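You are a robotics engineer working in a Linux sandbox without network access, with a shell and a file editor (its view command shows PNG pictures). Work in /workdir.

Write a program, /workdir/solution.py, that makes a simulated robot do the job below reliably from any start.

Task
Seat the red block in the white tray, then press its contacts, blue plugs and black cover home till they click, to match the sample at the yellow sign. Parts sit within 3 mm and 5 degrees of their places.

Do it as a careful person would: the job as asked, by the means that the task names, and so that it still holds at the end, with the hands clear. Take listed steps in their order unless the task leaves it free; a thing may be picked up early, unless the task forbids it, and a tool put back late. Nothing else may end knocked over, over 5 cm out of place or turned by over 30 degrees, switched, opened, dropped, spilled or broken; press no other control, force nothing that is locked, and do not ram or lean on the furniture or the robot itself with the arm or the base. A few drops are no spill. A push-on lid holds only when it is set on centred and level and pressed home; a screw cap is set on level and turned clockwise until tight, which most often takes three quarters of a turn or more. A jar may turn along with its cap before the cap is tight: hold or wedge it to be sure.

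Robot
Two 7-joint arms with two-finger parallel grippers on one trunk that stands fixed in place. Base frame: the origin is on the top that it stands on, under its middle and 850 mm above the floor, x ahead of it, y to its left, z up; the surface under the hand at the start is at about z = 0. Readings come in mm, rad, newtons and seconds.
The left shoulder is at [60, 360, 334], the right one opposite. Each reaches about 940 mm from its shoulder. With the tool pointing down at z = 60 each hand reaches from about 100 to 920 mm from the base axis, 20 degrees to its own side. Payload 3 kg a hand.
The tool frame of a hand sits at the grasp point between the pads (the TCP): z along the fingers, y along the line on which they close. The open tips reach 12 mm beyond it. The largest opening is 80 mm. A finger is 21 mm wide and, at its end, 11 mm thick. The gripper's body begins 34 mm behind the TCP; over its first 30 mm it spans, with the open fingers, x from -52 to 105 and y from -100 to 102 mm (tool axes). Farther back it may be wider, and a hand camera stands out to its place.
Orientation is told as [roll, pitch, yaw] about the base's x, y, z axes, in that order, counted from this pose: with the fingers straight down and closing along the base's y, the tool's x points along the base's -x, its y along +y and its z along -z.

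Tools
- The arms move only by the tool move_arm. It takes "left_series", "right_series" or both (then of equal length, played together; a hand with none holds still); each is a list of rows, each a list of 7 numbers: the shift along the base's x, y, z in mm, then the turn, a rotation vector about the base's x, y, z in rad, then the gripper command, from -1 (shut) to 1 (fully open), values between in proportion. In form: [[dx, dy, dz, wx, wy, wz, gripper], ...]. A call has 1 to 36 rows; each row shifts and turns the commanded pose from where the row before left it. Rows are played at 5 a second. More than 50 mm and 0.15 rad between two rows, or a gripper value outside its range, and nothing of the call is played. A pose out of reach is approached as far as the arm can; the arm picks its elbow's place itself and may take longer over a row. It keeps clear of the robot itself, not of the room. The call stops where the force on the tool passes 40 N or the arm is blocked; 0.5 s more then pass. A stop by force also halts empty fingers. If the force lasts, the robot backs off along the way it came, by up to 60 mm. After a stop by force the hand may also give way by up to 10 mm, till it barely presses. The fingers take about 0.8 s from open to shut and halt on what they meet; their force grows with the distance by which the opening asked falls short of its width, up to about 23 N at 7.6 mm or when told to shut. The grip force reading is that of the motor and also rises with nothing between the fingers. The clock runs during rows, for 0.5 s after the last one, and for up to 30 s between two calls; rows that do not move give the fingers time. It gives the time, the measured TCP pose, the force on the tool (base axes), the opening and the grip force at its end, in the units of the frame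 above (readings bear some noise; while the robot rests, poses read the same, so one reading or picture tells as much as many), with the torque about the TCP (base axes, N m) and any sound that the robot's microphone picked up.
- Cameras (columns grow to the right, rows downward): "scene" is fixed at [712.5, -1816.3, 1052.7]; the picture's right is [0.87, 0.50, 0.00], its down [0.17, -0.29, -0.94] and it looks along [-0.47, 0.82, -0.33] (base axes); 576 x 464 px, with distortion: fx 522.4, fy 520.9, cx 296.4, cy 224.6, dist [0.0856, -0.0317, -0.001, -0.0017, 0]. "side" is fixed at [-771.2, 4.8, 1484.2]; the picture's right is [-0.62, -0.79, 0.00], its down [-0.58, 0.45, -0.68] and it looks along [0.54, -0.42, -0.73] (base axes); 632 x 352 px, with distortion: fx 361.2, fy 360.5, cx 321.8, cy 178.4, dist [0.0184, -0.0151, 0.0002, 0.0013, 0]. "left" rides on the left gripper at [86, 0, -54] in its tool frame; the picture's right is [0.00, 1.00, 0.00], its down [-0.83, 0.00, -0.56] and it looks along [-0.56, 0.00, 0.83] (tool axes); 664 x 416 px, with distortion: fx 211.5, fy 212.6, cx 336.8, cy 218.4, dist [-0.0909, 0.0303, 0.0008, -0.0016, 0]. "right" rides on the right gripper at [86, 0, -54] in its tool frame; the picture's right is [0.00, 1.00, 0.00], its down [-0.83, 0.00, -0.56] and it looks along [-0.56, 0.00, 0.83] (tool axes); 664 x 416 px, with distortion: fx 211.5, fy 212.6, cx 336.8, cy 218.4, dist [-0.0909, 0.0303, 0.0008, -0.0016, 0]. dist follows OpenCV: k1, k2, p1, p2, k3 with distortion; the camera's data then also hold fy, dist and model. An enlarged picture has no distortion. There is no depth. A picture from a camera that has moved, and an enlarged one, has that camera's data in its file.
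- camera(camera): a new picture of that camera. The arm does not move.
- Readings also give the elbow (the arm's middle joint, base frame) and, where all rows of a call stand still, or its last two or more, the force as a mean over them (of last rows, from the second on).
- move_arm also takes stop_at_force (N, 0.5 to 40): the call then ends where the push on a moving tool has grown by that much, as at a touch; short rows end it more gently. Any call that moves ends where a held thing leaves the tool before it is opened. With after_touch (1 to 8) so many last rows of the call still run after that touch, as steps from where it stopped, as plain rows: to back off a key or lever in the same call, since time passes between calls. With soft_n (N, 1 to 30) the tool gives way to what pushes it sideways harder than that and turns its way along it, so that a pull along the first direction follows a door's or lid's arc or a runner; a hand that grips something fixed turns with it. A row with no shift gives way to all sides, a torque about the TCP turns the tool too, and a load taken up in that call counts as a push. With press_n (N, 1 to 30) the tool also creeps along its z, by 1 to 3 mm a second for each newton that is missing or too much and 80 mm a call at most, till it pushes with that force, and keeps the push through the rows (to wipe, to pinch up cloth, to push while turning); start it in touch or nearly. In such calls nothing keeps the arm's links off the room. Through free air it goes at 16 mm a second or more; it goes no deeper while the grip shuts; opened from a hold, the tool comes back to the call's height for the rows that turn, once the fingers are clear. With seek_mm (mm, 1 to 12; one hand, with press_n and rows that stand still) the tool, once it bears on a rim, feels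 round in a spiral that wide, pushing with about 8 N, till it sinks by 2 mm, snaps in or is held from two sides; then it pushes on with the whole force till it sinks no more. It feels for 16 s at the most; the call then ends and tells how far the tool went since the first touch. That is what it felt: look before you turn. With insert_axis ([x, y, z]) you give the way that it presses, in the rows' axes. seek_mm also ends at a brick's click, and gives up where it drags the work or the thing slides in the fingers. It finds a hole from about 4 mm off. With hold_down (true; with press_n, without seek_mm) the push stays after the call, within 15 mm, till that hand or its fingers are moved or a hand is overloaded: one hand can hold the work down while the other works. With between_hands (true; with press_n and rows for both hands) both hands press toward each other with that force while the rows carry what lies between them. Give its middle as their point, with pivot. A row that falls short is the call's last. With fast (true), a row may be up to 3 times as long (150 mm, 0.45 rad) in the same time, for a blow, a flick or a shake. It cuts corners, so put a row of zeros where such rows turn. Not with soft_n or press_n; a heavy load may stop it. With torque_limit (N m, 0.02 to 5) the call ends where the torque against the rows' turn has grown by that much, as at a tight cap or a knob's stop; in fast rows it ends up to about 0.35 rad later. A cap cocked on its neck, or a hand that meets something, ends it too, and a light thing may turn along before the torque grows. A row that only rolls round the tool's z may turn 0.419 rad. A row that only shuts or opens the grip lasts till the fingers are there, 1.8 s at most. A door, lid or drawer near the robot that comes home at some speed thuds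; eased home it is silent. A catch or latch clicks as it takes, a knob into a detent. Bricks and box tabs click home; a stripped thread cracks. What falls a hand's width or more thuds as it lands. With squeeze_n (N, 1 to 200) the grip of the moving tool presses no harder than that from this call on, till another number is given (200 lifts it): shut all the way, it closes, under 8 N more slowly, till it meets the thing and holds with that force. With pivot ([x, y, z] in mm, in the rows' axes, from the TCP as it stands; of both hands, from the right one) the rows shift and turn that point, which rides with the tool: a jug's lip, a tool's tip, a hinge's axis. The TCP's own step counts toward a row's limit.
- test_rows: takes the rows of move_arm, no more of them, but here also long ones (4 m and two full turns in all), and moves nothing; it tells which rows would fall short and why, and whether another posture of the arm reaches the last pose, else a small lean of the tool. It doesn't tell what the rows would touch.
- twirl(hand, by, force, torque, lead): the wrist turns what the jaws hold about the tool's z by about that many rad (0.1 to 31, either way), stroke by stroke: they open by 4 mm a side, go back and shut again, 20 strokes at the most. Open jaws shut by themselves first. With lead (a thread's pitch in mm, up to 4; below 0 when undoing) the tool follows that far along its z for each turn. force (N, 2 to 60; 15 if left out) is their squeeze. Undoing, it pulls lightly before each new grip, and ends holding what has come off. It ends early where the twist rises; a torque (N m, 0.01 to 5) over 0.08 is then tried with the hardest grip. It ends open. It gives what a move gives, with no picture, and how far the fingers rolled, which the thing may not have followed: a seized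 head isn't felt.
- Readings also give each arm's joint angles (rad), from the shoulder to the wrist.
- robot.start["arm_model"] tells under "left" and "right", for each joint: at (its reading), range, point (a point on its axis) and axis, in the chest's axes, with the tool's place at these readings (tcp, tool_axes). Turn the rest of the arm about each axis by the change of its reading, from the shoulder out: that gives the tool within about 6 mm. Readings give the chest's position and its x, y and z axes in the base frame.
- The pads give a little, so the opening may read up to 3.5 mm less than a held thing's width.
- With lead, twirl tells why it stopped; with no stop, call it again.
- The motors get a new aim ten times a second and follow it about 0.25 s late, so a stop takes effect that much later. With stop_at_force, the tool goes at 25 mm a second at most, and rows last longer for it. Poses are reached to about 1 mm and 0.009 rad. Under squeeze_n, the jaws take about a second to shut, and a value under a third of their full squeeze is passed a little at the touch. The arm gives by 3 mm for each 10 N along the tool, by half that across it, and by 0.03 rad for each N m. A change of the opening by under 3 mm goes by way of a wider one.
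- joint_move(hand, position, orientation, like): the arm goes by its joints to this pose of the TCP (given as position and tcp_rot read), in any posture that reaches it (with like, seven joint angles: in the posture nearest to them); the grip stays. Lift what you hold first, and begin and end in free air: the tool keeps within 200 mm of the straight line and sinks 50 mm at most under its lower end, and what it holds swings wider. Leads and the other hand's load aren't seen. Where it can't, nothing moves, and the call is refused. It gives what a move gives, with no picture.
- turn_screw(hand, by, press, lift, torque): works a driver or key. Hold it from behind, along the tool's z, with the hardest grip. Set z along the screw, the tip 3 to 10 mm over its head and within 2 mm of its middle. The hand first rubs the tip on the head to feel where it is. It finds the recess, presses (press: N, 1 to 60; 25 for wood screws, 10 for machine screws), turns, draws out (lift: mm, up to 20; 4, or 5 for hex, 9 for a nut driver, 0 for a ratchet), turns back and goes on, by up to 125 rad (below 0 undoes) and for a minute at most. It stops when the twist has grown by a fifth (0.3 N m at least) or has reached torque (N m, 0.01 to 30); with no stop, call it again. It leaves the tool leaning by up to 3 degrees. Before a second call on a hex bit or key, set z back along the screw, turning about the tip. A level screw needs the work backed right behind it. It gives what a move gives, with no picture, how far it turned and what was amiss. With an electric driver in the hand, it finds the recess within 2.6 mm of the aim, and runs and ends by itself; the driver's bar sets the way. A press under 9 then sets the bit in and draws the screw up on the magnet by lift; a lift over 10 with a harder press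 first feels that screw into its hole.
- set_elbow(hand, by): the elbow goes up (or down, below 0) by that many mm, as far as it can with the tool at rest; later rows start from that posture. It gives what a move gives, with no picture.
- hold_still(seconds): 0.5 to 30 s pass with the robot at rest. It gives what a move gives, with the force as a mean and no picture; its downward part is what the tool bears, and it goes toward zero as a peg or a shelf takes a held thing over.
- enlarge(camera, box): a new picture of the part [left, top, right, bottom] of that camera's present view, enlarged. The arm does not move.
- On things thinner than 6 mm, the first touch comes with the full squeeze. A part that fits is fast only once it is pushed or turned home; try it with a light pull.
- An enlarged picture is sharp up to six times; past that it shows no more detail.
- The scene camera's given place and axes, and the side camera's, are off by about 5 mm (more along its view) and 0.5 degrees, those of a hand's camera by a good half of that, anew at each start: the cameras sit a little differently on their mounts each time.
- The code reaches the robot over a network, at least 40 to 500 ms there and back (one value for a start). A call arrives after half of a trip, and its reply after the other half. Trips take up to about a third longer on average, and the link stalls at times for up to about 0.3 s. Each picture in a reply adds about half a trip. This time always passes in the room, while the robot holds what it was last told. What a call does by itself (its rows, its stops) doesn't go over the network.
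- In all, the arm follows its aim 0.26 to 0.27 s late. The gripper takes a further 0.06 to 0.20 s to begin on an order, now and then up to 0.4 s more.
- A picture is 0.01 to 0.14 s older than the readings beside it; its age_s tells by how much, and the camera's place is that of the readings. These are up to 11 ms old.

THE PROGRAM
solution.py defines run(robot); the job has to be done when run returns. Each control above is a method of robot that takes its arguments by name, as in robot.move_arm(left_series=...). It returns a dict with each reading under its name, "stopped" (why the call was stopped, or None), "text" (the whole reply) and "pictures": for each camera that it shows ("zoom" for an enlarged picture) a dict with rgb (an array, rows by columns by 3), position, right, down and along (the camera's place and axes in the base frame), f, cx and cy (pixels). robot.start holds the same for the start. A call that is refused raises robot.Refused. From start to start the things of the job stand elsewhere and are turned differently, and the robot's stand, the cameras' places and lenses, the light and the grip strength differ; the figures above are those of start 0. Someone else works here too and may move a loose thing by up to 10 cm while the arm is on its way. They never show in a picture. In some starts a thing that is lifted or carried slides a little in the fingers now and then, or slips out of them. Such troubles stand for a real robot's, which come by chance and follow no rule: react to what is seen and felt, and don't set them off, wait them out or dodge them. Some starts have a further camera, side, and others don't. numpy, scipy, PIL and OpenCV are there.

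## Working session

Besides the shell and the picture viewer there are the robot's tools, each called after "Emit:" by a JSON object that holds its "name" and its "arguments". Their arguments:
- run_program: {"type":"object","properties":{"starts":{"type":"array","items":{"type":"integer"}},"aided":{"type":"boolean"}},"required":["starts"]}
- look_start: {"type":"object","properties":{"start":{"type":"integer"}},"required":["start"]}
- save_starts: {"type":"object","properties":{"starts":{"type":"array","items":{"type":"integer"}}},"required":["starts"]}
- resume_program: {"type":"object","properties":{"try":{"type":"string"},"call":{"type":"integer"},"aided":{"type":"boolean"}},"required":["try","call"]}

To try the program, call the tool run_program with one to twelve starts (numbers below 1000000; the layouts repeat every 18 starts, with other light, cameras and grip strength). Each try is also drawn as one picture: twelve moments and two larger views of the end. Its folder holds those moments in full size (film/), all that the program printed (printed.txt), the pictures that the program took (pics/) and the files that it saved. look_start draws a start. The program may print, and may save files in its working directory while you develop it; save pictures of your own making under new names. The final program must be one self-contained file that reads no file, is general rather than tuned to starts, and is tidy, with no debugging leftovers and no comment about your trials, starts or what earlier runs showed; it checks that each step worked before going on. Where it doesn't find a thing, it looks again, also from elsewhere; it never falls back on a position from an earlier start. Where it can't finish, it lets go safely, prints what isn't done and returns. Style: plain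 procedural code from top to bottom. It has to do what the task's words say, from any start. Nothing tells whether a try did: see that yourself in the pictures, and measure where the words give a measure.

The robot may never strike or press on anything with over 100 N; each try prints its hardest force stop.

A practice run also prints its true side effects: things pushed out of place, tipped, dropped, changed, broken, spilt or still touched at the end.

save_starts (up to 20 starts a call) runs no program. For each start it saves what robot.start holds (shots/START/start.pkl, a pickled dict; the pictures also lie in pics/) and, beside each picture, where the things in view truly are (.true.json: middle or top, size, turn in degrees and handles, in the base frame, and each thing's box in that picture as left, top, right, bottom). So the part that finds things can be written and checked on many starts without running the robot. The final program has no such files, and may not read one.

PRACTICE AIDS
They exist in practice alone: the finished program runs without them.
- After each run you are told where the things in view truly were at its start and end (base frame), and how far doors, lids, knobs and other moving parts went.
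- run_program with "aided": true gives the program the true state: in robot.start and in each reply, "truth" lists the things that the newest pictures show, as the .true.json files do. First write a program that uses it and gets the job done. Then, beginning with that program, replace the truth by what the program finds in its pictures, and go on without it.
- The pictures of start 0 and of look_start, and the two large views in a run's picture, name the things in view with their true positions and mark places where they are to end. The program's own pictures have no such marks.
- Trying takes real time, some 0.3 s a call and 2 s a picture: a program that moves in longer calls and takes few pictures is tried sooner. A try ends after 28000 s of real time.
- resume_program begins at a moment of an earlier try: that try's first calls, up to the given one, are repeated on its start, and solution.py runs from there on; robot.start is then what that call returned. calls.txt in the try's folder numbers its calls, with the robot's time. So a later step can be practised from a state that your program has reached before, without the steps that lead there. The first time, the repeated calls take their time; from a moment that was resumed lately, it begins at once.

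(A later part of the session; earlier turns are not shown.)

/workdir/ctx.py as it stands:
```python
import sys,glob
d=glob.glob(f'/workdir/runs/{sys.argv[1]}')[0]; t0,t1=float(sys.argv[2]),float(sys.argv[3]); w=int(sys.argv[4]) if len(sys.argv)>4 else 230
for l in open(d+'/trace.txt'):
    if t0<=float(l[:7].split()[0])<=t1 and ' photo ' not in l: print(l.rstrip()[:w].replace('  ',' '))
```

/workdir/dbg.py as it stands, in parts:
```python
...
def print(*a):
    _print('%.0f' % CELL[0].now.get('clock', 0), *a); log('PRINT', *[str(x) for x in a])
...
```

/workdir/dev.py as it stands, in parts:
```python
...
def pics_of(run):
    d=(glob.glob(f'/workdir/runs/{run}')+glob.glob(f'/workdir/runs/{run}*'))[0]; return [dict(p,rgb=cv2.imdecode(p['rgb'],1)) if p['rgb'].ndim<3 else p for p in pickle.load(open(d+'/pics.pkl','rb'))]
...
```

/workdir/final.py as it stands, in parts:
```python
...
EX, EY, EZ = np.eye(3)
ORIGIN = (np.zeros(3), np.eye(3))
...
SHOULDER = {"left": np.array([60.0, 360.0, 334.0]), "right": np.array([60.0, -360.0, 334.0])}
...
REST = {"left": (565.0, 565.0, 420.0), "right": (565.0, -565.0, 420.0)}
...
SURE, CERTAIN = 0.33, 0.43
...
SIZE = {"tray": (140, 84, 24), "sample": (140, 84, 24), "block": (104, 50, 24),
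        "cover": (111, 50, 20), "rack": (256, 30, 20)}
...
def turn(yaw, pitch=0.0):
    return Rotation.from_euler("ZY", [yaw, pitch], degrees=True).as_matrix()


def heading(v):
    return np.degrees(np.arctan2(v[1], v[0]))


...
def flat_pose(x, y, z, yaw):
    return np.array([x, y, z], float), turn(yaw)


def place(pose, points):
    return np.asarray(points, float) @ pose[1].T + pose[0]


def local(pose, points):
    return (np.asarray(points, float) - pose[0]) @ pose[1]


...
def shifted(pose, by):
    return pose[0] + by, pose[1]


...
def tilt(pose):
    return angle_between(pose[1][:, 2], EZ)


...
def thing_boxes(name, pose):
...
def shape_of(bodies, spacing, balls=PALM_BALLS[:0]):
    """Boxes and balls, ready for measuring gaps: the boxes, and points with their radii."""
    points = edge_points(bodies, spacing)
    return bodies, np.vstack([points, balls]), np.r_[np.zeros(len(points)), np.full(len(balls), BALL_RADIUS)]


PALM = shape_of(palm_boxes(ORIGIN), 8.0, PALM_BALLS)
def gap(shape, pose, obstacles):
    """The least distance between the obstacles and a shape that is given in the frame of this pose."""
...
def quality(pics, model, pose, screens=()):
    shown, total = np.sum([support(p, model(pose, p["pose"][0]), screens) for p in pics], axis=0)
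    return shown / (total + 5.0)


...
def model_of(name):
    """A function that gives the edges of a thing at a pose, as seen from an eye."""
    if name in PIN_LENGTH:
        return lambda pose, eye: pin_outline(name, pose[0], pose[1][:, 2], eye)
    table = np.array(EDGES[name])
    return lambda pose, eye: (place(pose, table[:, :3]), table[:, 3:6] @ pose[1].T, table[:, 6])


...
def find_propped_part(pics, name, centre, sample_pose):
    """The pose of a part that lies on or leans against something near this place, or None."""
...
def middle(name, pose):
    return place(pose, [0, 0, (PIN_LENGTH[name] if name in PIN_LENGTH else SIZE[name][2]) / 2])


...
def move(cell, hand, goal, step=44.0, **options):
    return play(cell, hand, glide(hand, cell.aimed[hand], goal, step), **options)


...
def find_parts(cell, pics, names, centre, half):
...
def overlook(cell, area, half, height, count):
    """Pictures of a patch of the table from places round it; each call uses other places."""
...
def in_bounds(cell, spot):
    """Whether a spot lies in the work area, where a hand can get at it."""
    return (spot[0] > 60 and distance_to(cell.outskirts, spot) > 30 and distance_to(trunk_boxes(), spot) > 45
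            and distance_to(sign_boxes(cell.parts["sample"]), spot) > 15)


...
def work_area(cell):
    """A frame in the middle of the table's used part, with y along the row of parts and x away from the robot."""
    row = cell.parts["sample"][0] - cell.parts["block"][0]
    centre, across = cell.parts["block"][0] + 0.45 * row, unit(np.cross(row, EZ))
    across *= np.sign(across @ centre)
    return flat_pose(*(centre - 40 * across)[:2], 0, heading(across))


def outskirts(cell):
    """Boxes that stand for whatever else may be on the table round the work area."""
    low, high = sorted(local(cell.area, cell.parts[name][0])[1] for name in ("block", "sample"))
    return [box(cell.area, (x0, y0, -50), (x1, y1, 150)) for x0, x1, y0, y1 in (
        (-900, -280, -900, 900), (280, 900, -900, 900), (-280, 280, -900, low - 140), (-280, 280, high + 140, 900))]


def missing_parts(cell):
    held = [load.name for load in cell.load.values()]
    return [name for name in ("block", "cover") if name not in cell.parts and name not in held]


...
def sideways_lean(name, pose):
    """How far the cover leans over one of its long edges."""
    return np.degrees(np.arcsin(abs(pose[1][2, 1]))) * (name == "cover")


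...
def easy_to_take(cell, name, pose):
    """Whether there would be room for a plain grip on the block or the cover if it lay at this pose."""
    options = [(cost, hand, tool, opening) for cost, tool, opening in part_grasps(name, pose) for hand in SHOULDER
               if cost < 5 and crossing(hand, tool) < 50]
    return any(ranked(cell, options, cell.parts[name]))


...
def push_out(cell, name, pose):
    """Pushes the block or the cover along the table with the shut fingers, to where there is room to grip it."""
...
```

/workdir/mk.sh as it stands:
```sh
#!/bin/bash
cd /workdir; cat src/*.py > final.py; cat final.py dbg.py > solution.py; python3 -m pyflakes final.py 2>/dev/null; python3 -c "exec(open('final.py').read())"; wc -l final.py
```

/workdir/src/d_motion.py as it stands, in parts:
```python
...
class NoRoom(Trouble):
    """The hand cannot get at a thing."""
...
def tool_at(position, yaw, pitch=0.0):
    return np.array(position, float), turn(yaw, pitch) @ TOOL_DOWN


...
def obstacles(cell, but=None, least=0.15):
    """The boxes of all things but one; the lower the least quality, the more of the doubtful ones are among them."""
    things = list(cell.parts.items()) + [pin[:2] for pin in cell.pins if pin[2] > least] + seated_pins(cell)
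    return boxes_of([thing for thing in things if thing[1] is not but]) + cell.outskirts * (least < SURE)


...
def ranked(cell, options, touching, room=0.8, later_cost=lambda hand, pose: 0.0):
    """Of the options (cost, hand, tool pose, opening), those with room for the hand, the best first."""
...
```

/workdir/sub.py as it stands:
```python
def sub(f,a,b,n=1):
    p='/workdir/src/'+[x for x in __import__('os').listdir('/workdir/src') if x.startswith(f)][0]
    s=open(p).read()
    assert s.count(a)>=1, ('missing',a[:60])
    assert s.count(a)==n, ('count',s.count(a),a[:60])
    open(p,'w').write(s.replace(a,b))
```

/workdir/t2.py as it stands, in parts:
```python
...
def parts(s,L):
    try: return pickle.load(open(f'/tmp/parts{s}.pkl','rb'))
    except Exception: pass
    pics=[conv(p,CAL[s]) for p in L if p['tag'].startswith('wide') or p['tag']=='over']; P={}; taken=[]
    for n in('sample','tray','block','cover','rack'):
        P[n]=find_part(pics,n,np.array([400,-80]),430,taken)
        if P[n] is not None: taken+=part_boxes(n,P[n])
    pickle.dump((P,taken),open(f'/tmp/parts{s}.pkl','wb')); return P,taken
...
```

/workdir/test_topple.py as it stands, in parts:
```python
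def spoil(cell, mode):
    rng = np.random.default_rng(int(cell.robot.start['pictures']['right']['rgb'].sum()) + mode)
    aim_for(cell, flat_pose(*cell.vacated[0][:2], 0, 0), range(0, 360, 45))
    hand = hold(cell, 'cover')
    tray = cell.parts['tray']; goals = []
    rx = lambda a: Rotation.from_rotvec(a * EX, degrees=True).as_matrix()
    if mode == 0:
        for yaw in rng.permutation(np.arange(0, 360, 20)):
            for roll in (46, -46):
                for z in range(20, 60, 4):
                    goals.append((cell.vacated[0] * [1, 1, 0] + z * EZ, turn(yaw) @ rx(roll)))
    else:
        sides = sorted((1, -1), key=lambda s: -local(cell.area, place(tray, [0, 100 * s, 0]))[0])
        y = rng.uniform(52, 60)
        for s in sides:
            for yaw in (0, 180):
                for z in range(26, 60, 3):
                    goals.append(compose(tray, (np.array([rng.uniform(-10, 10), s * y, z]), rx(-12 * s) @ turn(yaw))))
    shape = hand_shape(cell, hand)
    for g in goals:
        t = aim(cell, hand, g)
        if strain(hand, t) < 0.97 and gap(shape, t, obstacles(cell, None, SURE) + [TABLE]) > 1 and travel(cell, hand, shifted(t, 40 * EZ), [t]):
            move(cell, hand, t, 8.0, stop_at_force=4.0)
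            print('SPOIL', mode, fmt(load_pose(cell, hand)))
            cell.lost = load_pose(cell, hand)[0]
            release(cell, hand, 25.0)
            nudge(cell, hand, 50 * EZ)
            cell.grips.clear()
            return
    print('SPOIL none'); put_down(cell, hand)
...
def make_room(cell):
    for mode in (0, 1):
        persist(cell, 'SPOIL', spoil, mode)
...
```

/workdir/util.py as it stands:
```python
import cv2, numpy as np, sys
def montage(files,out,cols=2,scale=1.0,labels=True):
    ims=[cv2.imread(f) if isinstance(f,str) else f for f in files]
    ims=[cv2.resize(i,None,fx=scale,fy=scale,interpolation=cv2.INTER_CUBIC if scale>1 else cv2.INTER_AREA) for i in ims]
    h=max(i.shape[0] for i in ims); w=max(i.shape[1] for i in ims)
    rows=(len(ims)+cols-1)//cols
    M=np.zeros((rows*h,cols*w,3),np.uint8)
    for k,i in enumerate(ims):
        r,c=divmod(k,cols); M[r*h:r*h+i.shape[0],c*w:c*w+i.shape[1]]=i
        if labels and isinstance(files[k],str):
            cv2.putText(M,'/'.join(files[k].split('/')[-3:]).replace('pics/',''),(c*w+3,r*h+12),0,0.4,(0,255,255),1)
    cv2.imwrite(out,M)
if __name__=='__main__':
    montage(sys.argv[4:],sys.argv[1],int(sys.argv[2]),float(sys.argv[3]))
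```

```bash
cd /workdir && sed -n 190,285p src/b_vision.py; cat z2.py; cat dev.py | head -60
```

```text
    """The likeliest poses of a part that lies on this plane, as (score, pose), from its top edges in a plan view."""
    table = np.array(EDGES[name])
    table = table[table[:, 2] > table[:, 2].max() - 1.2]
    plan = ground_grid((0, 0), half, 1.0, table[:, 2].max())
    grid, field, views = place(ground, plan), 0, 0
    for pic in pics:
        seen = in_view(pic, grid[::4, ::4]).repeat(4, 0).repeat(4, 1)[:len(grid), :len(grid)]
        edges = edge_field(sample(pic["rgb"], project(pic, grid)), 1.0)
        field, views = field + (edges[..., 0] + 1j * edges[..., 1]) * seen, views + seen
    field = ndimage.gaussian_filter(field / np.maximum(views, 1), 1.2)[::2, ::2]
    size = fft.next_fast_len(len(field) + SIZE[name][0] // 4 + 8)
    spectrum = fft.fft2(field.astype(np.complex64), (size, size))
    best, best_yaw = np.zeros(field.shape), np.zeros(field.shape)
    for yaw in np.arange(0, 180, 360 / SIZE[name][0]):
        cell = np.round(table[:, :3] @ turn(yaw).T / 2).astype(int)
        tangent = table[:, 3:6] @ turn(yaw).T
        stamp = np.zeros((size, size), np.complex64)
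        np.add.at(stamp, (cell[:, 1], cell[:, 0]), -table[:, 6] * (tangent[:, 0] + 1j * tangent[:, 1]) ** 2)
        score = fft.ifft2(spectrum * np.conj(fft.fft2(stamp))).real[:len(field), :len(field)]
        best_yaw[score > best] = yaw
        best = np.maximum(best, score)
    return [(best[i, j], compose(ground, flat_pose(*plan[2 * i, 2 * j, :2], 0, best_yaw[i, j])))
            for i, j in peaks(best, count, 9)]


def keyed(pics, name, pose):
    """Of a pose and its half turn, the one that has the yellow dot in its place, and how yellow that is."""
    ring = ground_grid(KEY_DOT[name], 1.0, 1.0, KEY_DOT[name][2]).reshape(-1, 3)
    options = [(pose[0], pose[1] @ turn(a)) for a in (0, 180)]
    yellow = [hue_at(pics, place(p, ring), "gold") for p in options]
    return options[int(np.argmax(yellow))], max(yellow)


def looks_like(pics, name, pose, screens):
    """Whether the colours at this pose are those of the part."""
    top = place(pose, [[x, 0, 50 if name == "sample" else SIZE[name][2]] for x in (-45, -25, 0, 25, 45)])
    if (hue_at(pics, top, "red", screens) > 0.2) != (name == "block"):
        return False
    return name not in ("tray", "sample") or keyed(pics, name, pose)[1] > 0.15


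def best_part(pics, name, guesses, spread, screens):
    """The pose that fits best after starting from these guesses, or None.

    The tray has to fit especially well, since the sample stands in one like it.
    """
    model, best, best_pose = model_of(name), 0.7 if name == "tray" else 0.4, None
    for pose in guesses:
        pose = fit(pics, model, pose, spread, (3, 2, 1), screens)
        if name in KEY_DOT:
            pose = keyed(pics, name, pose)[0]
        pose = fit(pics, model, pose, spread, (1.5, 1, 0.7), screens)
        score = quality(pics, model, pose, screens)
        if score > best and looks_like(pics, name, pose, screens):
            best, best_pose = score, pose
    return best_pose


def find_part(pics, name, centre, half, taken=(), heights=(0.0,)):
    """The pose of a part that lies flat at one of these heights, within this square and outside the taken boxes, or None."""
    guesses = [pose for z in heights for _, pose in part_guesses(pics, name, flat_pose(*centre[:2], z, 0), half, 10)
               if distance_to(taken, at_height(pose, 5.0)[0]) > 0]
    return best_part(pics, name, guesses, (5, 5, 0.5, 0.01, 0.01, 5), ())


def find_propped_part(pics, name, centre, sample_pose):
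    """The pose of a part that lies on or leans against something near this place, or None."""
    normals = [EZ] + [turn(a, lean) @ EZ for lean, step in ((15, 60), (30, 30), (45, 30)) for a in range(0, 360, step)]
    guesses = []
    for pic in pics[:2]:
        found = [guess for normal in normals for z in range(14, 90, 12) for guess in part_guesses(
            [pic], name, ([*centre[:2], z] - SIZE[name][2] * normal, swing(EZ, normal)), 130, 2)]
        found = [guess for guess in found if np.linalg.norm((guess[1][0] - sample_pose[0])[:2]) > 45]
        for _, pose in sorted(found, key=lambda guess: -guess[0])[:8]:
            pose = fit([pic], model_of(name), pose, (5, 5, 10, 10, 10, 5), (3, 2, 1.5, 1))
            sight = unit(pose[0] - pic["pose"][0])
            guesses.append(max((shifted(pose, d * sight) for d in np.arange(-12, 13, 1.5)),
                               key=lambda option: quality(pics, model_of(name), option)))
    return best_part(pics, name, guesses, (5, 5, 5, 8, 8, 5), ())
from dev import *
def mk(P, i):
    st=P[i]['state']
    c=SimpleNamespace(parts=dict(st['parts']),pins=list(st['pins']),seated=dict(st['seated']),outskirts=[],hand='right',correction={'left':1,'right':1},now={},grips=[])
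    for h in SHOULDER: c.now[h+'_position']=REST[h]; c.now[h+'_tcp_rot']=[0,0,0]
    return c
def first(c,pose,grasps):
    t=time.time(); o=[(cost,h,t,op) for cost,t,op in grasps for h in SHOULDER]
    r=next(ranked(c,o,pose),None)
    return r and (r[0],r[1][0],Rotation.from_matrix(r[1][1]@TOOL_DOWN).as_euler('ZYX',degrees=True),r[2],'in part',local(pose,r[1][0])), round(time.time()-t,1)
P=pics_of('044_start8010'); c=mk(P,-1); pose=c.parts['cover']; print(sideways_lean('cover',pose),first(c,pose,grasps_for('cover',pose)))
P=pics_of('044_start8017'); c=mk(P,-1); pose=c.parts['cover']; print(sideways_lean('cover',pose),first(c,pose,grasps_for('cover',pose)))
P=pics_of('044_start8001'); c=mk(P,-1); k,pose,_=max(c.pins,key=lambda p:p[2]); print(k,first(c,pose,pinches(k,pose)))
import numpy as np,cv2,pickle,time,glob,sys
src=''.join(open(f).read() for f in sorted(glob.glob('/workdir/src/*.py')))
exec(compile(src,'src','exec'))
from util import montage
np.set_printoptions(precision=2,suppress=True,linewidth=200)
def pics_of(run):
    d=(glob.glob(f'/workdir/runs/{run}')+glob.glob(f'/workdir/runs/{run}*'))[0]; return [dict(p,rgb=cv2.imdecode(p['rgb'],1)) if p['rgb'].ndim<3 else p for p in pickle.load(open(d+'/pics.pkl','rb'))]
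def ready(p):
    rgb=p['rgb'].astype(np.float32); return dict(p,rgb=rgb,edges=edge_field(rgb,max(1.1,0.6*p['sharp'])))
def draw(pic,edges,k=1,im=None,col=(0,255,0)):
    if im is None: im=cv2.resize(pic['rgb'].astype(np.uint8)[...,::-1],None,fx=k,fy=k,interpolation=cv2.INTER_CUBIC)
    P,T,w=edges; ok=(w>0)&in_view(dict(pic,load=[]),P)
    for u in project(pic,P[ok]): cv2.circle(im,tuple(((u+0.5)*k-0.5).round().astype(int)),1 if k>1 else 0,col,-1)
    return im
def show(ims,cols=2,scale=1.0):
    import os
    if os.path.exists('/tmp/m.png'): os.remove('/tmp/m.png')
    montage([np.ascontiguousarray(i['rgb'][...,::-1]).astype(np.uint8) if isinstance(i,dict) else i for i in ims],'/tmp/m.png',cols,scale)
if __name__=='__main__':
    P=pics_of(sys.argv[1]); show([P[int(i)] for i in sys.argv[2:]])
```

```bash
cd /workdir && python3 - <<'E'
from sub import sub
sub('e', '''    pics = overlook(cell, (spot * [1, 1, 0], cell.area[1]), (130, 150), 290, 3)
    if pics:
        find_parts(cell, pics, missing_parts(cell), spot, 190)
        for name in missing_parts(cell):
            pose = find_propped_part(pics, name, spot, cell.parts["sample"])
            if pose is not None:
                cell.parts[name] = pose
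''', '''    pics, missing = overlook(cell, (spot * [1, 1, 0], cell.area[1]), (130, 150), 290, 3), missing_parts(cell)
    if pics:
        find_parts(cell, pics, missing, spot, 190)
        for name in missing:
            flat = quality(pics, model_of(name), cell.parts[name]) if name in cell.parts else 0.0
            pose = find_propped_part(pics, name, spot, cell.parts["sample"]) if flat < 0.6 else None
            if pose is not None and quality(pics, model_of(name), pose) > flat + 0.1:
                cell.parts[name] = pose
''')
sub('f', '''        start = np.r_[pose[0][:2], 18.0] - (SIZE[name][side % 2] / 2 + 18) * way
        tools = [tool_at(start, angle + yaw) for yaw in range(0, 360, 90)]
        stances = [(0.0, tool, 0) for tool in tools if min(gap(PALM, shifted(tool, by), others) for by in steps) > 2]
''', '''        start = np.r_[place(pose, 16 * EZ)[:2], 18.0] - (SIZE[name][side % 2] / 2 + 18) * way
        stances = [(abs(aside) / 4, tool_at(start + aside * np.cross(EZ, way), angle + yaw), 0)
                   for aside in (0, -8, 8) for yaw in range(0, 360, 90)]
        stances = [stance for stance in stances if min(gap(PALM, shifted(stance[1], by), others) for by in steps) > 2]
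''')
E
./mk.sh; cat > z3.py <<'E'
from dev import *
import dev
def mk(P, i):
    st=P[i]['state']
    c=SimpleNamespace(parts=dict(st['parts']),pins=list(st['pins']),seated=dict(st['seated']),outskirts=[],hand='right',correction={'left':1,'right':1},now={},grips=[],joined=True)
    for h in SHOULDER: c.now[h+'_position']=REST[h]; c.now[h+'_tcp_rot']=[0,0,0]
    st0=next(p['state'] for p in P if all(k in p['state']['parts'] for k in ('block','sample')))
    c0=SimpleNamespace(parts=st0['parts']); c.area=work_area(c0); c0.area=c.area; c.outskirts=outskirts(c0)
    return c
class Got(Exception): pass
def ho(c,name,pose,grasps,later=None):
    o=[(cost,h,t,op) for cost,t,op in grasps for h in SHOULDER]
    r=next(ranked(c,o,pose),None)
    if r is None: print('  none of',len(grasps)); raise NoRoom()
    print('  stance',r[0],'in tray',local(c.parts['tray'],r[1][0]),'cover in tray',local(c.parts['tray'],pose[0])); raise Got()
dev.hover_over=ho
for run,i in (('046_start8111',38),('046_start8100',46),('046_start8102',50),('046_start8109',60)):
    P=pics_of(run); c=mk(P,i); pose=c.parts['cover']; t=time.time(); print(run,sideways_lean('cover',pose))
    try: push_out(c,'cover',pose); print('  no push')
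    except Got: pass
    print('  %.0f s'%(time.time()-t))
E
timeout 550 python3 z3.py
```

```text
1795 final.py
046_start8111 34.3854182187927
  no push
  1 s
046_start8100 26.332872152659416
  stance right in tray [64.63 60.2  18.59] cover in tray [-8.89 53.21  5.46]
  3 s
046_start8102 25.068366706919672
  stance right in tray [-67.6   60.18  18.69] cover in tray [ 5.97 54.58  5.  ]
  2 s
046_start8109 26.53698968622598
  stance right in tray [-64.71 -60.6   18.51] cover in tray [  8.77 -53.38   5.16]
  2 s
```

```bash
cd /workdir && cat > z4.py <<'E'
exec(open('z3.py').read().split("for run,i")[0])
P=pics_of('046_start8111'); cell=mk(P,38); pose=cell.parts['cover']; name='cover'
print(local(cell.parts['tray'],pose[0]), [(k,local(cell.parts['tray'],middle(k,p)).round(),round(q,2)) for k,p,q in cell.pins if q>SURE])
shape, others = shape_of(thing_boxes(name, ORIGIN), 6.0), obstacles(cell, pose, SURE)
least, outermost = min(gap(shape, pose, others), 4.0) - 1.0, max(local(cell.area, pose[0])[0], 60.0)
print(least,outermost)
for length, side in itertools.product((35, 60, 85, 110,135), range(4)):
    angle = heading(pose[1][:, 0]) + 90 * side
    way = turn(angle) @ EX
    steps = [by * way for by in range(5, length + 10, 10)]
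    goal = flat_pose(*(pose[0] + length * way)[:2], 0, heading(pose[1][:, 0]))
    print(length,side,'out %.0f'%local(cell.area, goal[0])[0],in_bounds(cell,goal[0]),'gap %.1f'%min(gap(shape, shifted(pose, by), others) for by in steps),easy_to_take(cell,name,goal))
E
timeout 550 python3 z4.py
```

```text
[-9.51 56.76  7.17] [('blue', array([-20., -94.,  20.]), np.float64(0.76)), ('silver', array([105.,  60.,  21.]), np.float64(0.37)), ('silver', array([157.,   5.,  21.]), np.float64(0.46)), ('blue', array([-180.,  -59.,   19.]), np.float64(0.74)), ('gold', array([  66., -243.,   22.]), np.float64(0.67)), ('gold', array([ -29., -176.,   22.]), np.float64(0.67)), ('silver', array([ 91., -91.,  25.]), np.float64(0.48)), ('silver', array([  56., -164.,   22.]), np.float64(0.37))]
-6.6876258256267676 147.83620214160524
35 0 out 159 True gap -7.3 False
35 1 out 115 True gap -11.9 False
35 2 out 137 True gap -5.3 False
35 3 out 181 True gap -2.8 True
60 0 out 166 True gap -7.4 True
60 1 out 91 True gap -11.9 False
60 2 out 129 True gap -7.5 True
60 3 out 205 True gap -2.8 True
85 0 out 174 True gap -7.4 True
85 1 out 67 True gap -11.9 False
85 2 out 122 True gap -9.4 True
85 3 out 229 True gap -2.8 True
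110 0 out 182 True gap -7.4 True
110 1 out 43 True gap -11.9 False
110 2 out 114 True gap -9.4 True
110 3 out 253 False gap -2.8 True
135 0 out 189 True gap -7.4 True
135 1 out 19 True gap -11.9 False
135 2 out 106 True gap -9.4 True
135 3 out 276 False gap -2.8 True
```

```bash
cd /workdir && python3 - <<'E'
from sub import sub
sub('f', '''    least, outermost = min(gap(shape, pose, others), 4.0) - 1.0, max(local(cell.area, pose[0])[0], 60.0)
''', '''    least = min(gap(shape, pose, others), 4.0) - (4.0 if tilt(pose) > 6 else 1.0)
    outermost = max(local(cell.area, pose[0])[0], 60.0)
''')
s=open('test_topple.py').read()
s=s.replace("move(cell, hand, t, 8.0, stop_at_force=4.0)","move(cell, hand, shifted(t, -9 * EZ), 4.0, stop_at_force=2.5)").replace("for mode in (0, 1):","for mode in (1,):")
open('test_topple.py','w').write(s)
E
./mk.sh; timeout 500 python3 z3.py; cat final.py dbg.py test_topple.py > solution.py
```

```text
1796 final.py
046_start8111 34.3854182187927
  stance right in tray [-83.51  59.87  18.72] cover in tray [-9.51 56.76  7.17]
  3 s
046_start8100 26.332872152659416
  stance right in tray [64.63 60.2  18.59] cover in tray [-8.89 53.21  5.46]
  3 s
046_start8102 25.068366706919672
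  stance right in tray [-67.6   60.18  18.69] cover in tray [ 5.97 54.58  5.  ]
  4 s
046_start8109 26.53698968622598
  stance right in tray [-64.71 -60.6   18.51] cover in tray [  8.77 -53.38   5.16]
  2 s
```

Emit:
{"name": "run_program", "arguments": {"starts": [8101,8103,8107,8109,8111], "aided": true}}

```text
start 8101: the program ran to its end; ended at 1237 s after 386 calls; force stops 0; side effects: cb cover on the floor; picture: runs/047_start8101/film.png
truly, at the start (base frame, mm): white tray middle [491.0, -1.0, 12.0], turned 114.0 degrees; red block middle [571.0, -137.0, 12.0], turned -131.0 degrees; silver contact middle [436.0, -154.0, 21.0], turned -136.0 degrees; gold contact middle [388.0, 56.0, 21.0], turned -79.0 degrees; silver contact middle [283.0, -126.0, 21.0], turned 35.0 degrees; blue plug middle [264.0, 0.0, 19.0], turned -1.0 degrees; blue plug middle [218.0, -68.0, 19.0], turned 19.0 degrees; silver contact middle [379.0, -122.0, 21.0], turned 56.0 degrees; silver contact middle [310.0, -26.0, 21.0], turned 38.0 degrees; gold contact middle [331.0, 66.0, 21.0], turned -34.0 degrees; black cover middle [332.0, 140.0, 10.0], turned -135.0 degrees; hopper lid middle [539.0, -470.0, 140.0], turned to -0.0 degrees (shut 0.0, open 112.0); backlight button middle [653.0, -455.0, 34.0], slid to -0.0 (shut 0.0, open 4.0); contact rack middle [357.0, -25.0, 10.0], turned 135.0 degrees
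truly, at the end (base frame, mm): white tray middle [491.0, -1.0, 12.0], turned 114.0 degrees; red block middle [491.0, -1.0, 27.0], turned 114.0 degrees; silver contact middle [436.0, -154.0, 21.0], turned -136.0 degrees; gold contact middle [388.0, 56.0, 21.0], turned -79.0 degrees; silver contact middle [283.0, -126.0, 21.0], turned 35.0 degrees; blue plug middle [264.0, 0.0, 19.0], turned -1.0 degrees; blue plug middle [218.0, -68.0, 19.0], turned 19.0 degrees; silver contact middle [379.0, -122.0, 21.0], turned 56.0 degrees; silver contact middle [310.0, -26.0, 21.0], turned 38.0 degrees; gold contact middle [331.0, 66.0, 21.0], turned -34.0 degrees; black cover middle [940.0, -249.0, -834.0], turned -56.0 degrees; hopper lid middle [539.0, -470.0, 140.0], turned to -0.0 degrees (shut 0.0, open 112.0); backlight button middle [653.0, -455.0, 34.0], slid to -0.0 (shut 0.0, open 4.0)
truly, parts that move: hopper lid turns from 0 (shut) to 112 (open) degrees: -0 at the start, -0 to -0 on the way, -0 at the end; backlight button slides from 0 (shut) to 4 (open) mm: -0 at the start, -0 to -0 on the way, -0 at the end
187 SPOIL 1 <537.6 30.4 26.4|114.7 0.1 11.9>
539 cover: it was not found
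927 cover: it was not found
1201 cover: it was not found
1201 cover: it was not found
1201 cover: it was not found
1201 cover: it was not found
1201 cover: it was not found
1201 cover: it was not found
1201 cover: it was not found
1201 cover: it was not found
1201 cover: it was not found
1201 cover: it was not found
1237 Not done: cover
real 3117 cpu 1350 pics 118 clicks 0

start 8103: the program ran to its end; ended at 1192 s after 341 calls; force stops 0; side effects: cb cover on the floor; picture: runs/047_start8103/film.png
truly, at the start (base frame, mm): white tray middle [448.0, 63.0, 12.0], turned 141.0 degrees; red block middle [569.0, -93.0, 12.0], turned 81.0 degrees; silver contact middle [371.0, -142.0, 21.0], turned 174.0 degrees; gold contact middle [504.0, -35.0, 21.0], turned -54.0 degrees; silver contact middle [454.0, -44.0, 21.0], turned -135.0 degrees; silver contact middle [407.0, -162.0, 21.0], turned 88.0 degrees; silver contact middle [222.0, -30.0, 21.0], turned -116.0 degrees; gold contact middle [373.0, -80.0, 24.0], turned -155.0 degrees; black cover middle [348.0, 129.0, 10.0], turned -135.0 degrees; hopper lid middle [539.0, -470.0, 140.0], turned to -0.0 degrees (shut 0.0, open 112.0); contact rack middle [397.0, -72.0, 10.0], turned 138.0 degrees; backlight button middle [653.0, -455.0, 34.0], slid to -0.0 (shut 0.0, open 4.0)
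truly, at the end (base frame, mm): white tray middle [448.0, 63.0, 12.0], turned 141.0 degrees; red block middle [448.0, 63.0, 27.0], turned 141.0 degrees; silver contact middle [371.0, -142.0, 21.0], turned 174.0 degrees; gold contact middle [504.0, -35.0, 21.0], turned -54.0 degrees; silver contact middle [454.0, -44.0, 21.0], turned -135.0 degrees; blue plug middle [290.0, 56.0, 19.0], turned -87.0 degrees; blue plug middle [333.0, 198.0, 19.0], turned 163.0 degrees; silver contact middle [407.0, -162.0, 21.0], turned 88.0 degrees; silver contact middle [222.0, -30.0, 21.0], turned -116.0 degrees; gold contact middle [373.0, -80.0, 24.0], turned -155.0 degrees; black cover middle [728.0, -144.0, -834.0], turned 152.0 degrees; hopper lid middle [539.0, -470.0, 140.0], turned to -0.0 degrees (shut 0.0, open 112.0); backlight button middle [653.0, -455.0, 34.0], slid to -0.0 (shut 0.0, open 4.0)
truly, parts that move: hopper lid turns from 0 (shut) to 112 (open) degrees: -0 at the start, -0 to -0 on the way, -0 at the end; backlight button slides from 0 (shut) to 4 (open) mm: -0 at the start, -0 to -0 on the way, -0 at the end
191 SPOIL 1 <492.0 101.6 22.3|140.5 -0.2 12.1>
575 cover: it was not found
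1153 cover: it was not found
1153 cover: it was not found
1153 cover: it was not found
1153 cover: it was not found
1153 cover: it was not found
1153 cover: it was not found
1153 cover: it was not found
1153 cover: it was not found
1153 cover: it was not found
1153 cover: it was not found
1153 cover: it was not found
1192 Not done: cover
real 2892 cpu 1220 pics 103 clicks 0

start 8107: the program ran to its end; ended at 1166 s after 337 calls; force stops 0; side effects: cb cover on the floor; picture: runs/047_start8107/film.png
truly, at the start (base frame, mm): white tray middle [524.0, -23.0, 12.0], turned 122.0 degrees; red block middle [635.0, -147.0, 12.0], turned 13.0 degrees; silver contact middle [459.0, -191.0, 21.0], turned -90.0 degrees; gold contact middle [441.0, -60.0, 21.0], turned -73.0 degrees; silver contact middle [483.0, -95.0, 21.0], turned 18.0 degrees; blue plug middle [232.0, 10.0, 19.0], turned 96.0 degrees; blue plug middle [378.0, 50.0, 19.0], turned -143.0 degrees; silver contact middle [406.0, -139.0, 21.0], turned 75.0 degrees; silver contact middle [284.0, -91.0, 21.0], turned -110.0 degrees; gold contact middle [328.0, -57.0, 21.0], turned 160.0 degrees; black cover middle [355.0, 130.0, 10.0], turned 75.0 degrees; hopper lid middle [574.0, -505.0, 140.0], turned to -0.0 degrees (shut 0.0, open 112.0); backlight button middle [688.0, -490.0, 34.0], slid to -0.0 (shut 0.0, open 4.0); contact rack middle [392.0, -60.0, 10.0], turned 135.0 degrees; straight pin middle [486.0, -607.0, 110.0], turned 21.0 degrees; straight pin middle [458.0, -607.0, 110.0], turned 73.0 degrees
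truly, at the end (base frame, mm): white tray middle [524.0, -23.0, 12.0], turned 122.0 degrees; red block middle [524.0, -23.0, 27.0], turned 122.0 degrees; silver contact middle [459.0, -191.0, 21.0], turned -90.0 degrees; gold contact middle [441.0, -60.0, 21.0], turned -73.0 degrees; silver contact middle [483.0, -95.0, 21.0], turned 18.0 degrees; blue plug middle [232.0, 10.0, 19.0], turned 96.0 degrees; blue plug middle [378.0, 50.0, 19.0], turned -143.0 degrees; silver contact middle [406.0, -139.0, 21.0], turned 75.0 degrees; silver contact middle [284.0, -91.0, 21.0], turned -110.0 degrees; gold contact middle [328.0, -57.0, 21.0], turned 160.0 degrees; black cover middle [765.0, 377.0, -840.0], turned 170.0 degrees; hopper lid middle [574.0, -505.0, 140.0], turned to -0.0 degrees (shut 0.0, open 112.0); backlight button middle [688.0, -490.0, 34.0], slid to -0.0 (shut 0.0, open 4.0)
truly, parts that move: hopper lid turns from 0 (shut) to 112 (open) degrees: -0 at the start, -0 to -0 on the way, -0 at the end; backlight button slides from 0 (shut) to 4 (open) mm: -0 at the start, -0 to -0 on the way, -0 at the end
181 SPOIL 1 <570.3 5.0 27.8|121.9 -0.0 11.8>
560 cover: it was not found
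1127 cover: it was not found
1127 cover: it was not found
1127 cover: it was not found
1127 cover: it was not found
1127 cover: it was not found
1127 cover: it was not found
1127 cover: it was not found
1127 cover: it was not found
1127 cover: it was not found
1127 cover: it was not found
1127 cover: it was not found
1166 Not done: cover
real 2896 cpu 1232 pics 106 clicks 0

start 8109: the program ran to its end; ended at 707 s after 224 calls; force stops 0; side effects: none; picture: runs/047_start8109/film.png
truly, at the start (base frame, mm): white tray middle [469.0, 75.0, 12.0], turned 146.0 degrees; red block middle [571.0, -37.0, 12.0], turned -136.0 degrees; silver contact middle [408.0, -139.0, 21.0], turned -84.0 degrees; gold contact middle [382.0, -67.0, 21.0], turned 33.0 degrees; silver contact middle [452.0, -119.0, 21.0], turned 159.0 degrees; blue plug middle [257.0, 38.0, 19.0], turned 78.0 degrees; blue plug middle [275.0, 69.0, 19.0], turned -30.0 degrees; silver contact middle [406.0, -93.0, 21.0], turned 111.0 degrees; silver contact middle [330.0, -94.0, 21.0], turned 50.0 degrees; gold contact middle [347.0, 123.0, 21.0], turned -62.0 degrees; black cover middle [383.0, 217.0, 10.0], turned -46.0 degrees; hopper lid middle [574.0, -434.0, 140.0], turned to -0.0 degrees (shut 0.0, open 112.0); contact rack middle [392.0, 11.0, 10.0], turned 135.0 degrees; straight pin middle [459.0, -557.0, 110.0], turned 158.0 degrees; straight pin middle [458.0, -565.0, 110.0], turned 179.0 degrees
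truly, at the end (base frame, mm): white tray middle [469.0, 75.0, 12.0], turned 146.0 degrees; red block middle [468.0, 75.0, 27.0], turned 146.0 degrees; silver contact middle [408.0, -139.0, 21.0], turned -84.0 degrees; gold contact middle [382.0, -67.0, 21.0], turned 33.0 degrees; silver contact middle [452.0, -119.0, 21.0], turned 159.0 degrees; blue plug middle [257.0, 38.0, 19.0], turned 78.0 degrees; blue plug middle [275.0, 69.0, 19.0], turned -30.0 degrees; silver contact middle [406.0, -93.0, 21.0], turned 111.0 degrees; silver contact middle [330.0, -94.0, 21.0], turned 50.0 degrees; gold contact middle [347.0, 123.0, 21.0], turned -62.0 degrees; black cover middle [501.0, 126.0, 14.0], turned -35.0 degrees; hopper lid middle [574.0, -434.0, 140.0], turned to -0.0 degrees (shut 0.0, open 112.0)
truly, parts that move: hopper lid turns from 0 (shut) to 112 (open) degrees: -0 at the start, -0 to -0 on the way, -0 at the end
187 SPOIL 1 <498.5 123.9 26.8|145.7 0.1 12.2>
254 cover: there was no room to take it
295 cover: there was no room to take it
331 cover: there was no room to take it
370 cover: there was no room to take it
410 cover: there was no room to take it
452 cover: there was no room to take it
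492 cover: there was no room to take it
534 cover: there was no room to take it
573 cover: there was no room to take it
618 cover: there was no room to take it
659 cover: there was no room to take it
701 cover: there was no room to take it
707 Not done: cover
real 1458 cpu 412 pics 51 clicks 0

start 8111: the program ran to its end; ended at 467 s after 203 calls; force stops 0; side effects: none; picture: runs/047_start8111/film.png
truly, at the start (base frame, mm): white tray middle [432.0, 63.0, 12.0], turned -64.0 degrees; red block middle [575.0, -137.0, 12.0], turned -102.0 degrees; silver contact middle [507.0, -75.0, 21.0], turned -33.0 degrees; gold contact middle [262.0, 12.0, 21.0], turned -150.0 degrees; silver contact middle [310.0, -60.0, 21.0], turned -79.0 degrees; blue plug middle [339.0, 40.0, 19.0], turned -127.0 degrees; blue plug middle [299.0, 198.0, 19.0], turned 34.0 degrees; silver contact middle [391.0, -59.0, 25.0], turned 135.0 degrees; silver contact middle [532.0, -5.0, 21.0], turned -55.0 degrees; gold contact middle [243.0, -103.0, 21.0], turned -80.0 degrees; black cover middle [345.0, 148.0, 10.0], turned -136.0 degrees; hopper lid middle [539.0, -470.0, 140.0], turned to -0.0 degrees (shut 0.0, open 112.0); contact rack middle [357.0, -25.0, 10.0], turned 135.0 degrees; backlight button middle [653.0, -455.0, 34.0], slid to -0.0 (shut 0.0, open 4.0)
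truly, at the end (base frame, mm): white tray middle [432.0, 63.0, 12.0], turned -64.0 degrees; red block middle [432.0, 63.0, 27.0], turned -64.0 degrees; silver contact middle [507.0, -75.0, 21.0], turned -33.0 degrees; gold contact middle [262.0, 12.0, 21.0], turned -150.0 degrees; silver contact middle [310.0, -60.0, 21.0], turned -79.0 degrees; blue plug middle [339.0, 40.0, 19.0], turned -127.0 degrees; blue plug middle [299.0, 198.0, 19.0], turned 34.0 degrees; silver contact middle [391.0, -59.0, 25.0], turned 135.0 degrees; silver contact middle [548.0, -35.0, 6.0], turned 51.0 degrees; gold contact middle [243.0, -103.0, 21.0], turned -80.0 degrees; black cover middle [432.0, 63.0, 40.0], turned -65.0 degrees; hopper lid middle [539.0, -470.0, 140.0], turned to -0.0 degrees (shut 0.0, open 112.0); backlight button middle [653.0, -455.0, 34.0], slid to -0.0 (shut 0.0, open 4.0)
truly, parts that move: hopper lid turns from 0 (shut) to 112 (open) degrees: -0 at the start, -0 to -0 on the way, -0 at the end; backlight button slides from 0 (shut) to 4 (open) mm: -0 at the start, -0 to -0 on the way, -0 at the end
161 SPOIL 1 <477.9 94.2 22.4|116.3 0.0 12.1>
224 cover: there was no room to take it
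248 cover: there was no room to take it
281 cover: there was no room to take it
311 cover: there was no room to take it
338 cover: there was no room to take it
376 cover: there was no room to take it
415 cover: there was no room to take it
466 Done.
real 1022 cpu 269 pics 47 clicks 1
```

```bash
cd /workdir; for s in 8101 8103 8107; do echo ==== $s; t=$(grep 'SPOIL 1' runs/047_start$s/printed.txt | cut -d' ' -f1); python3 ctx.py 047_start$s $((t-3)) $((t+16)) 210 | grep -v -E 'noway|find_pins'; done; echo ==== 8109; python3 ctx.py 047_start8109 186 375 210 | grep -v -E 'noway|find_pins|==' | tail -42;
```

```text
==== 8101
 186.8  play r 13 2.5 <540.6 32.8 44.0|114.7 0.0 11.9> err [ 0. -0. 4.] F [0.4 1.5 0.2] w 49.60 e-98 [ 328. -267. 497.] ['stopped in row 13 (right hand): the force on the tool changed by as mu']
 186.8 PRINT SPOIL 1 <537.6 30.4 26.4|114.7 0.1 11.9>
 188.2  play r 1 <540.6 32.7 43.9|114.7 0.0 11.9> err [ 0. -0.1 -0.1] F [-0.2 0.3 0. ] w 74.80 e-98 [ 328. -267. 497.]
 189.4  play r 2 <540.1 32.5 94.0|114.7 0.0 11.9> err [-0.5 -0.3 0. ] F [-0.1 0.3 -0.2] w 74.80 e-93 [ 313. -273. 524.] ['heard: thud, thud']
 189.4 == seat_cover real 345 cpu 68
 189.4 == search_patch [537.6 30.4 26.4] real 345 cpu 68
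 192.8  play r 11 <480.1 161.4 213.5|48.4 18.0 0.0> err [0.3 0.1 1.5] F [ 0.6 -0.4 0.4] w 74.80 e-45 [ 264. -179. 516.]
 195.2  play r 4 <550.0 29.1 228.8|49.0 4.8 0.3> err [-0.7 -1.8 0. ] F [-0.1 -0.6 0.6] w 74.80 e-40 [ 235. -272. 592.]
 197.5  play r 3 <630.5 -13.5 220.7|48.9 9.8 0.2> err [-0.3 -0.1 -1.6] F [-1.1 -0.7 -0.2] w 74.80 e-34 [ 285. -263. 552.]
 197.5 find_part [pic23,pic24,pic25] cover None None
 197.5 propped [pic23,pic24,pic25] cover None None
 197.5 == survey real 491 cpu 127
==== 8103
 191.1  play r 13 2.5 <494.7 105.2 43.4|140.5 -0.4 12.1> err [ 0.2 -0.1 -0.5] F [-0.5 -0.6 -0.6] w 49.70 e-88 [ 313. -217. 482.]
 191.1 PRINT SPOIL 1 <492.0 101.6 22.3|140.5 -0.2 12.1>
 192.9  play r 1 <494.8 105.2 43.3|140.5 -0.4 12.1> err [ 0.2 -0.1 -0.4] F [ 1. -0.3 0.6] w 74.90 e-87 [ 313. -217. 482.]
 194.2  play r 2 <494.7 104.6 92.3|140.5 -0.4 12.0> err [ 0. -0.6 -1.2] F [-0.2 -0.6 -0.4] w 74.90 e-88 [ 303. -229. 507.] ['heard: thud']
 194.2 == seat_cover real 356 cpu 66
 194.2 == search_patch [492. 101.6 22.3] real 356 cpu 66
 198.5  play r 15 <425.1 228.0 212.3|52.2 18.2 0.1> err [-0.4 -0.5 0. ] F [ 0.1 0.7 -0.8] w 74.90 e-38 [ 243. -139. 489.]
 201.8  play r 4 <503.7 103.6 229.8|52.4 5.0 -0.0> err [-0.7 0.8 0.9] F [0.3 0.8 0.6] w 74.90 e-40 [ 231. -239. 582.]
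 205.0  play r 3 <587.9 63.9 224.5|52.5 9.9 0.0> err [0.8 0.3 2. ] F [-0.2 0.1 0.4] w 74.90 e-32 [ 272. -231. 543.]
 205.0 find_part [pic23,pic24,pic25] cover None None
 205.0 propped [pic23,pic24,pic25] cover None None
 205.0 == survey real 502 cpu 126
==== 8107
 181.0  play r 13 2.5 <551.2 42.3 44.4|121.9 0.0 11.8> err [ 1.1 -0.2 5.5] F [-0.4 0.1 2. ] w 49.70 e-96 [ 334. -259. 484.] ['stopped in row 13 (right hand): the force on the tool changed by as mu']
 181.0 PRINT SPOIL 1 <570.3 5.0 27.8|121.9 -0.0 11.8>
 182.4  play r 1 <551.2 42.2 44.3|121.9 0.0 11.8> err [ 0. -0.1 -0.1] F [ 0.5 0.8 -0.2] w 74.50 e-96 [ 334. -259. 484.] ['heard: thud']
 183.6  play r 2 <550.9 41.2 95.3|121.8 0.1 11.8> err [-0.3 -1.1 0.9] F [ 0. -0.4 -0.9] w 74.50 e-93 [ 318. -270. 511.] ['heard: thud']
 183.6 == seat_cover real 346 cpu 67
 183.6 == search_patch [570.3  5.  27.8] real 346 cpu 67
 187.1  play r 12 <501.1 130.5 212.0|52.6 18.2 -0.1> err [-1.6 -1.2 -0.1] F [-0.3 -0.6 0.3] w 74.50 e-45 [ 268. -195. 527.]
 189.5  play r 4 <583.8 7.3 228.4|53.5 4.7 0.1> err [ 0.7 0.4 -0.4] F [-0.9 0. -0.3] w 74.50 e-39 [ 250. -275. 585.]
 191.7  play r 3 <666.0 -31.1 221.4|53.1 9.6 0.2> err [-0.2 0.2 -1. ] F [-0.6 1.  0.4] w 74.50 e-32 [ 299. -266. 534.]
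 191.7 find_part [pic23,pic24,pic25] cover None None
 191.7 propped [pic23,pic24,pic25] cover None None
 191.7 == survey real 488 cpu 127
==== 8109
 198.8 propped [pic24,pic25,pic26] cover <494.7 119.6 5.0|145.6 0.3 26.4> 0.87
 231.6  play r 5 <447.5 155.7 144.4|59.7 0.3 -0.5> err [ 0.6 -0.2 -2. ] F [0.2 0.8 0.6] w 75.10 e-68 [ 251. -219. 555.]
 234.1  play r 3 <550.1 95.9 148.4|59.9 0.2 0.2> err [-0.4 0.6 2. ] F [ 0.6 0.1 -1. ] w 75.10 e-68 [ 284. -244. 544.]
 234.1 best_part [pic27,pic28] cover <494.8 120.5 4.4|145.6 0.1 26.7> 0.91
 250.3  play r 4 <559.2 87.8 62.4|55.4 -0.3 0.0> err [-0.3 2.9 0.4] F [ 0.5 -0.1 -0.2] w 0.20 e-70 [ 309. -231. 500.]
 250.3 grasp cover <494.8 120.5 4.4|145.6 0.1 26.7> [right,<559.5 84.9 18.0|55.6 0.0 0.0>] 0
 253.0  play r 6 4.0 <560.1 84.0 26.1|55.7 -0.1 0.1> err [ 0.6 -0.9 8.1] F [0. 0.4 0.8] w 0.20 e-71 [ 319. -225. 480.] ['stopped in row 6 (right hand): the force on the tool changed by as muc']
 253.0 lower 8.10
 254.3  play r 2 <563.1 82.4 72.2|55.7 0.2 0.0> err [-0.3 0.7 1.1] F [ 0.3 -0.3 -0.6] w 0.20 e-69 [ 306. -236. 504.]
 254.3 PRINT cover: there was no room to take it
 257.2  play r 4 <443.8 152.0 146.5|62.3 0.0 -0.4> err [-2.1 -2.3 0.7] F [-0.4 0.4 0.4] w 0.20 e-73 [ 253. -224. 557.]
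 259.8  play r 3 <555.5 95.5 144.1|62.3 0.1 0.0> err [ 3.3 -3.1 -1.7] F [-0.3 0.9 -0.3] w 0.20 e-68 [ 287. -244. 538.]
 259.8 best_part [pic29,pic30] cover <495.0 120.6 4.2|145.4 -0.0 26.6> 0.92
 281.4 elbow -67.66 -> -51.84 [ 277.6 -230.2 543.4] None
 286.3  play r 19 <562.8 -562.6 422.8|23.1 -0.3 0.0> err [-2.2 2.4 2.8] F [-0.1 -0.8 0.3] w 0.20 e-2 [ 116. -385. 653.]
 291.2  play l 17 <559.1 84.9 64.2|-124.7 0.0 0.1> err [-0.4 0.2 2.2] F [-0.3 -0.2 -0.8] w 0.00 e28 [274. 274. 568.]
 291.2 grasp cover <495.0 120.6 4.2|145.4 -0.0 26.6> [left,<559.5 84.7 18.0|-124.6 0.0 0.0>] 0
 293.9  play l 6 4.0 <559.3 86.2 25.6|-124.7 0.0 0.1> err [-0.2 1.5 7.6] F [ 0.5 -0.6 -0.4] w 0.00 e30 [291. 268. 546.] ['stopped in row 6 (left hand): the force on the tool changed by as much']
 293.9 lower 7.60
 295.2  play l 2 <563.1 83.9 69.0|-124.7 0.0 0.1> err [ 0.5 -0. -1.6] F [-0.2 0.2 0.8] w 0.00 e28 [272. 275. 568.]
 295.2 PRINT cover: there was no room to take it
 297.8  play l 2 <551.4 98.8 142.1|-123.8 0.1 -0.1> err [-1.5 0.2 -1.5] F [ 0. -0.5 -0.2] w 0.00 e21 [224. 296. 609.]
 300.3  play l 3 <451.1 166.5 145.1|-123.8 0.1 0.1> err [-1.9 1.4 1.5] F [0.5 0.5 0.9] w 0.00 e2 [142. 322. 648.]
 300.3 best_part [pic31,pic32] cover <496.0 121.0 5.1|145.1 -0.2 25.9> 0.75
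 327.4  play l 26 <561.9 82.0 61.0|55.3 0.0 0.2> err [ 1.6 -2.6 -1. ] F [-0.5 0.3 -0.5] w 0.00 e-34 [245. 219. 564.]
 327.4 grasp cover <496.0 121.0 5.1|145.1 -0.2 25.9> [left,<560.3 84.6 18.0|55.1 0.0 0.0>] 0
 330.0  play l 6 4.0 <560.9 83.0 26.3|55.3 0.0 0.2> err [ 0.6 -1.6 8.3] F [0.4 0.4 1. ] w 0.00 e-33 [260. 212. 546.] ['stopped in row 6 (left hand): the force on the tool changed by as much']
 330.0 lower 8.30
 331.3  play l 2 <564.8 81.1 71.5|55.3 0.0 0.0> err [0.6 0.4 0.2] F [ 0.5 0.3 -0.3] w 0.00 e-30 [245. 223. 567.]
 331.3 PRINT cover: there was no room to take it
 334.6  play l 6 <509.8 68.2 142.5|11.3 -0.2 0.1> err [ 0.2 -1.1 -2.2] F [ 0.9 -0.2 -0.2] w 0.00 e-7 [189. 268. 620.]
 337.1  play l 3 <484.4 188.0 147.4|11.6 -0.2 -0.2> err [-1.1 1.2 2.7] F [ 0.9 0.9 -0.4] w 0.00 e-2 [155. 319. 644.]
 337.1 best_part [pic33,pic34] cover <496.5 121.2 5.3|145.2 -0.1 25.2> 0.91
 365.6  play l 21 <561.5 85.9 61.8|-125.0 0.2 -0.2> err [ 0.8 1.1 -0.2] F [-0.1 -0.4 0.2] w 0.00 e25 [273. 273. 567.]
 365.6 grasp cover <496.5 121.2 5.3|145.2 -0.1 25.2> [left,<560.7 84.8 18.0|-124.8 0.0 0.0>] 0
 368.3  play l 6 4.0 <560.2 84.5 25.8|-125.0 0.2 -0.3> err [-0.5 -0.3 7.8] F [-0.3 -0.8 1. ] w 0.00 e27 [289. 265. 548.] ['stopped in row 6 (left hand): the force on the tool changed by as much']
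 368.3 lower 7.80
 369.5  play l 2 <562.5 81.5 70.7|-125.0 0.2 -0.2> err [-1. -0.7 -0.1] F [-0.4 -0.1 -1.2] w 0.00 e26 [269. 274. 570.]
 369.5 PRINT cover: there was no room to take it
 372.1  play l 2 <553.7 98.8 142.3|-123.6 -0.3 0.3> err [-0.6 0. -2.7] F [-0.3 -0.1 0.2] w 0.00 e19 [223. 295. 606.]
 374.5  play l 3 <454.6 168.1 144.3|-123.6 -0.2 0.5> err [ 0.2 2.8 -0.7] F [ 0.8 -0.5 1.5] w 0.00 e2 [143. 322. 647.]
 374.5 best_part [pic35,pic36] cover <497.2 121.5 4.8|145.1 0.0 25.3> 0.74
```

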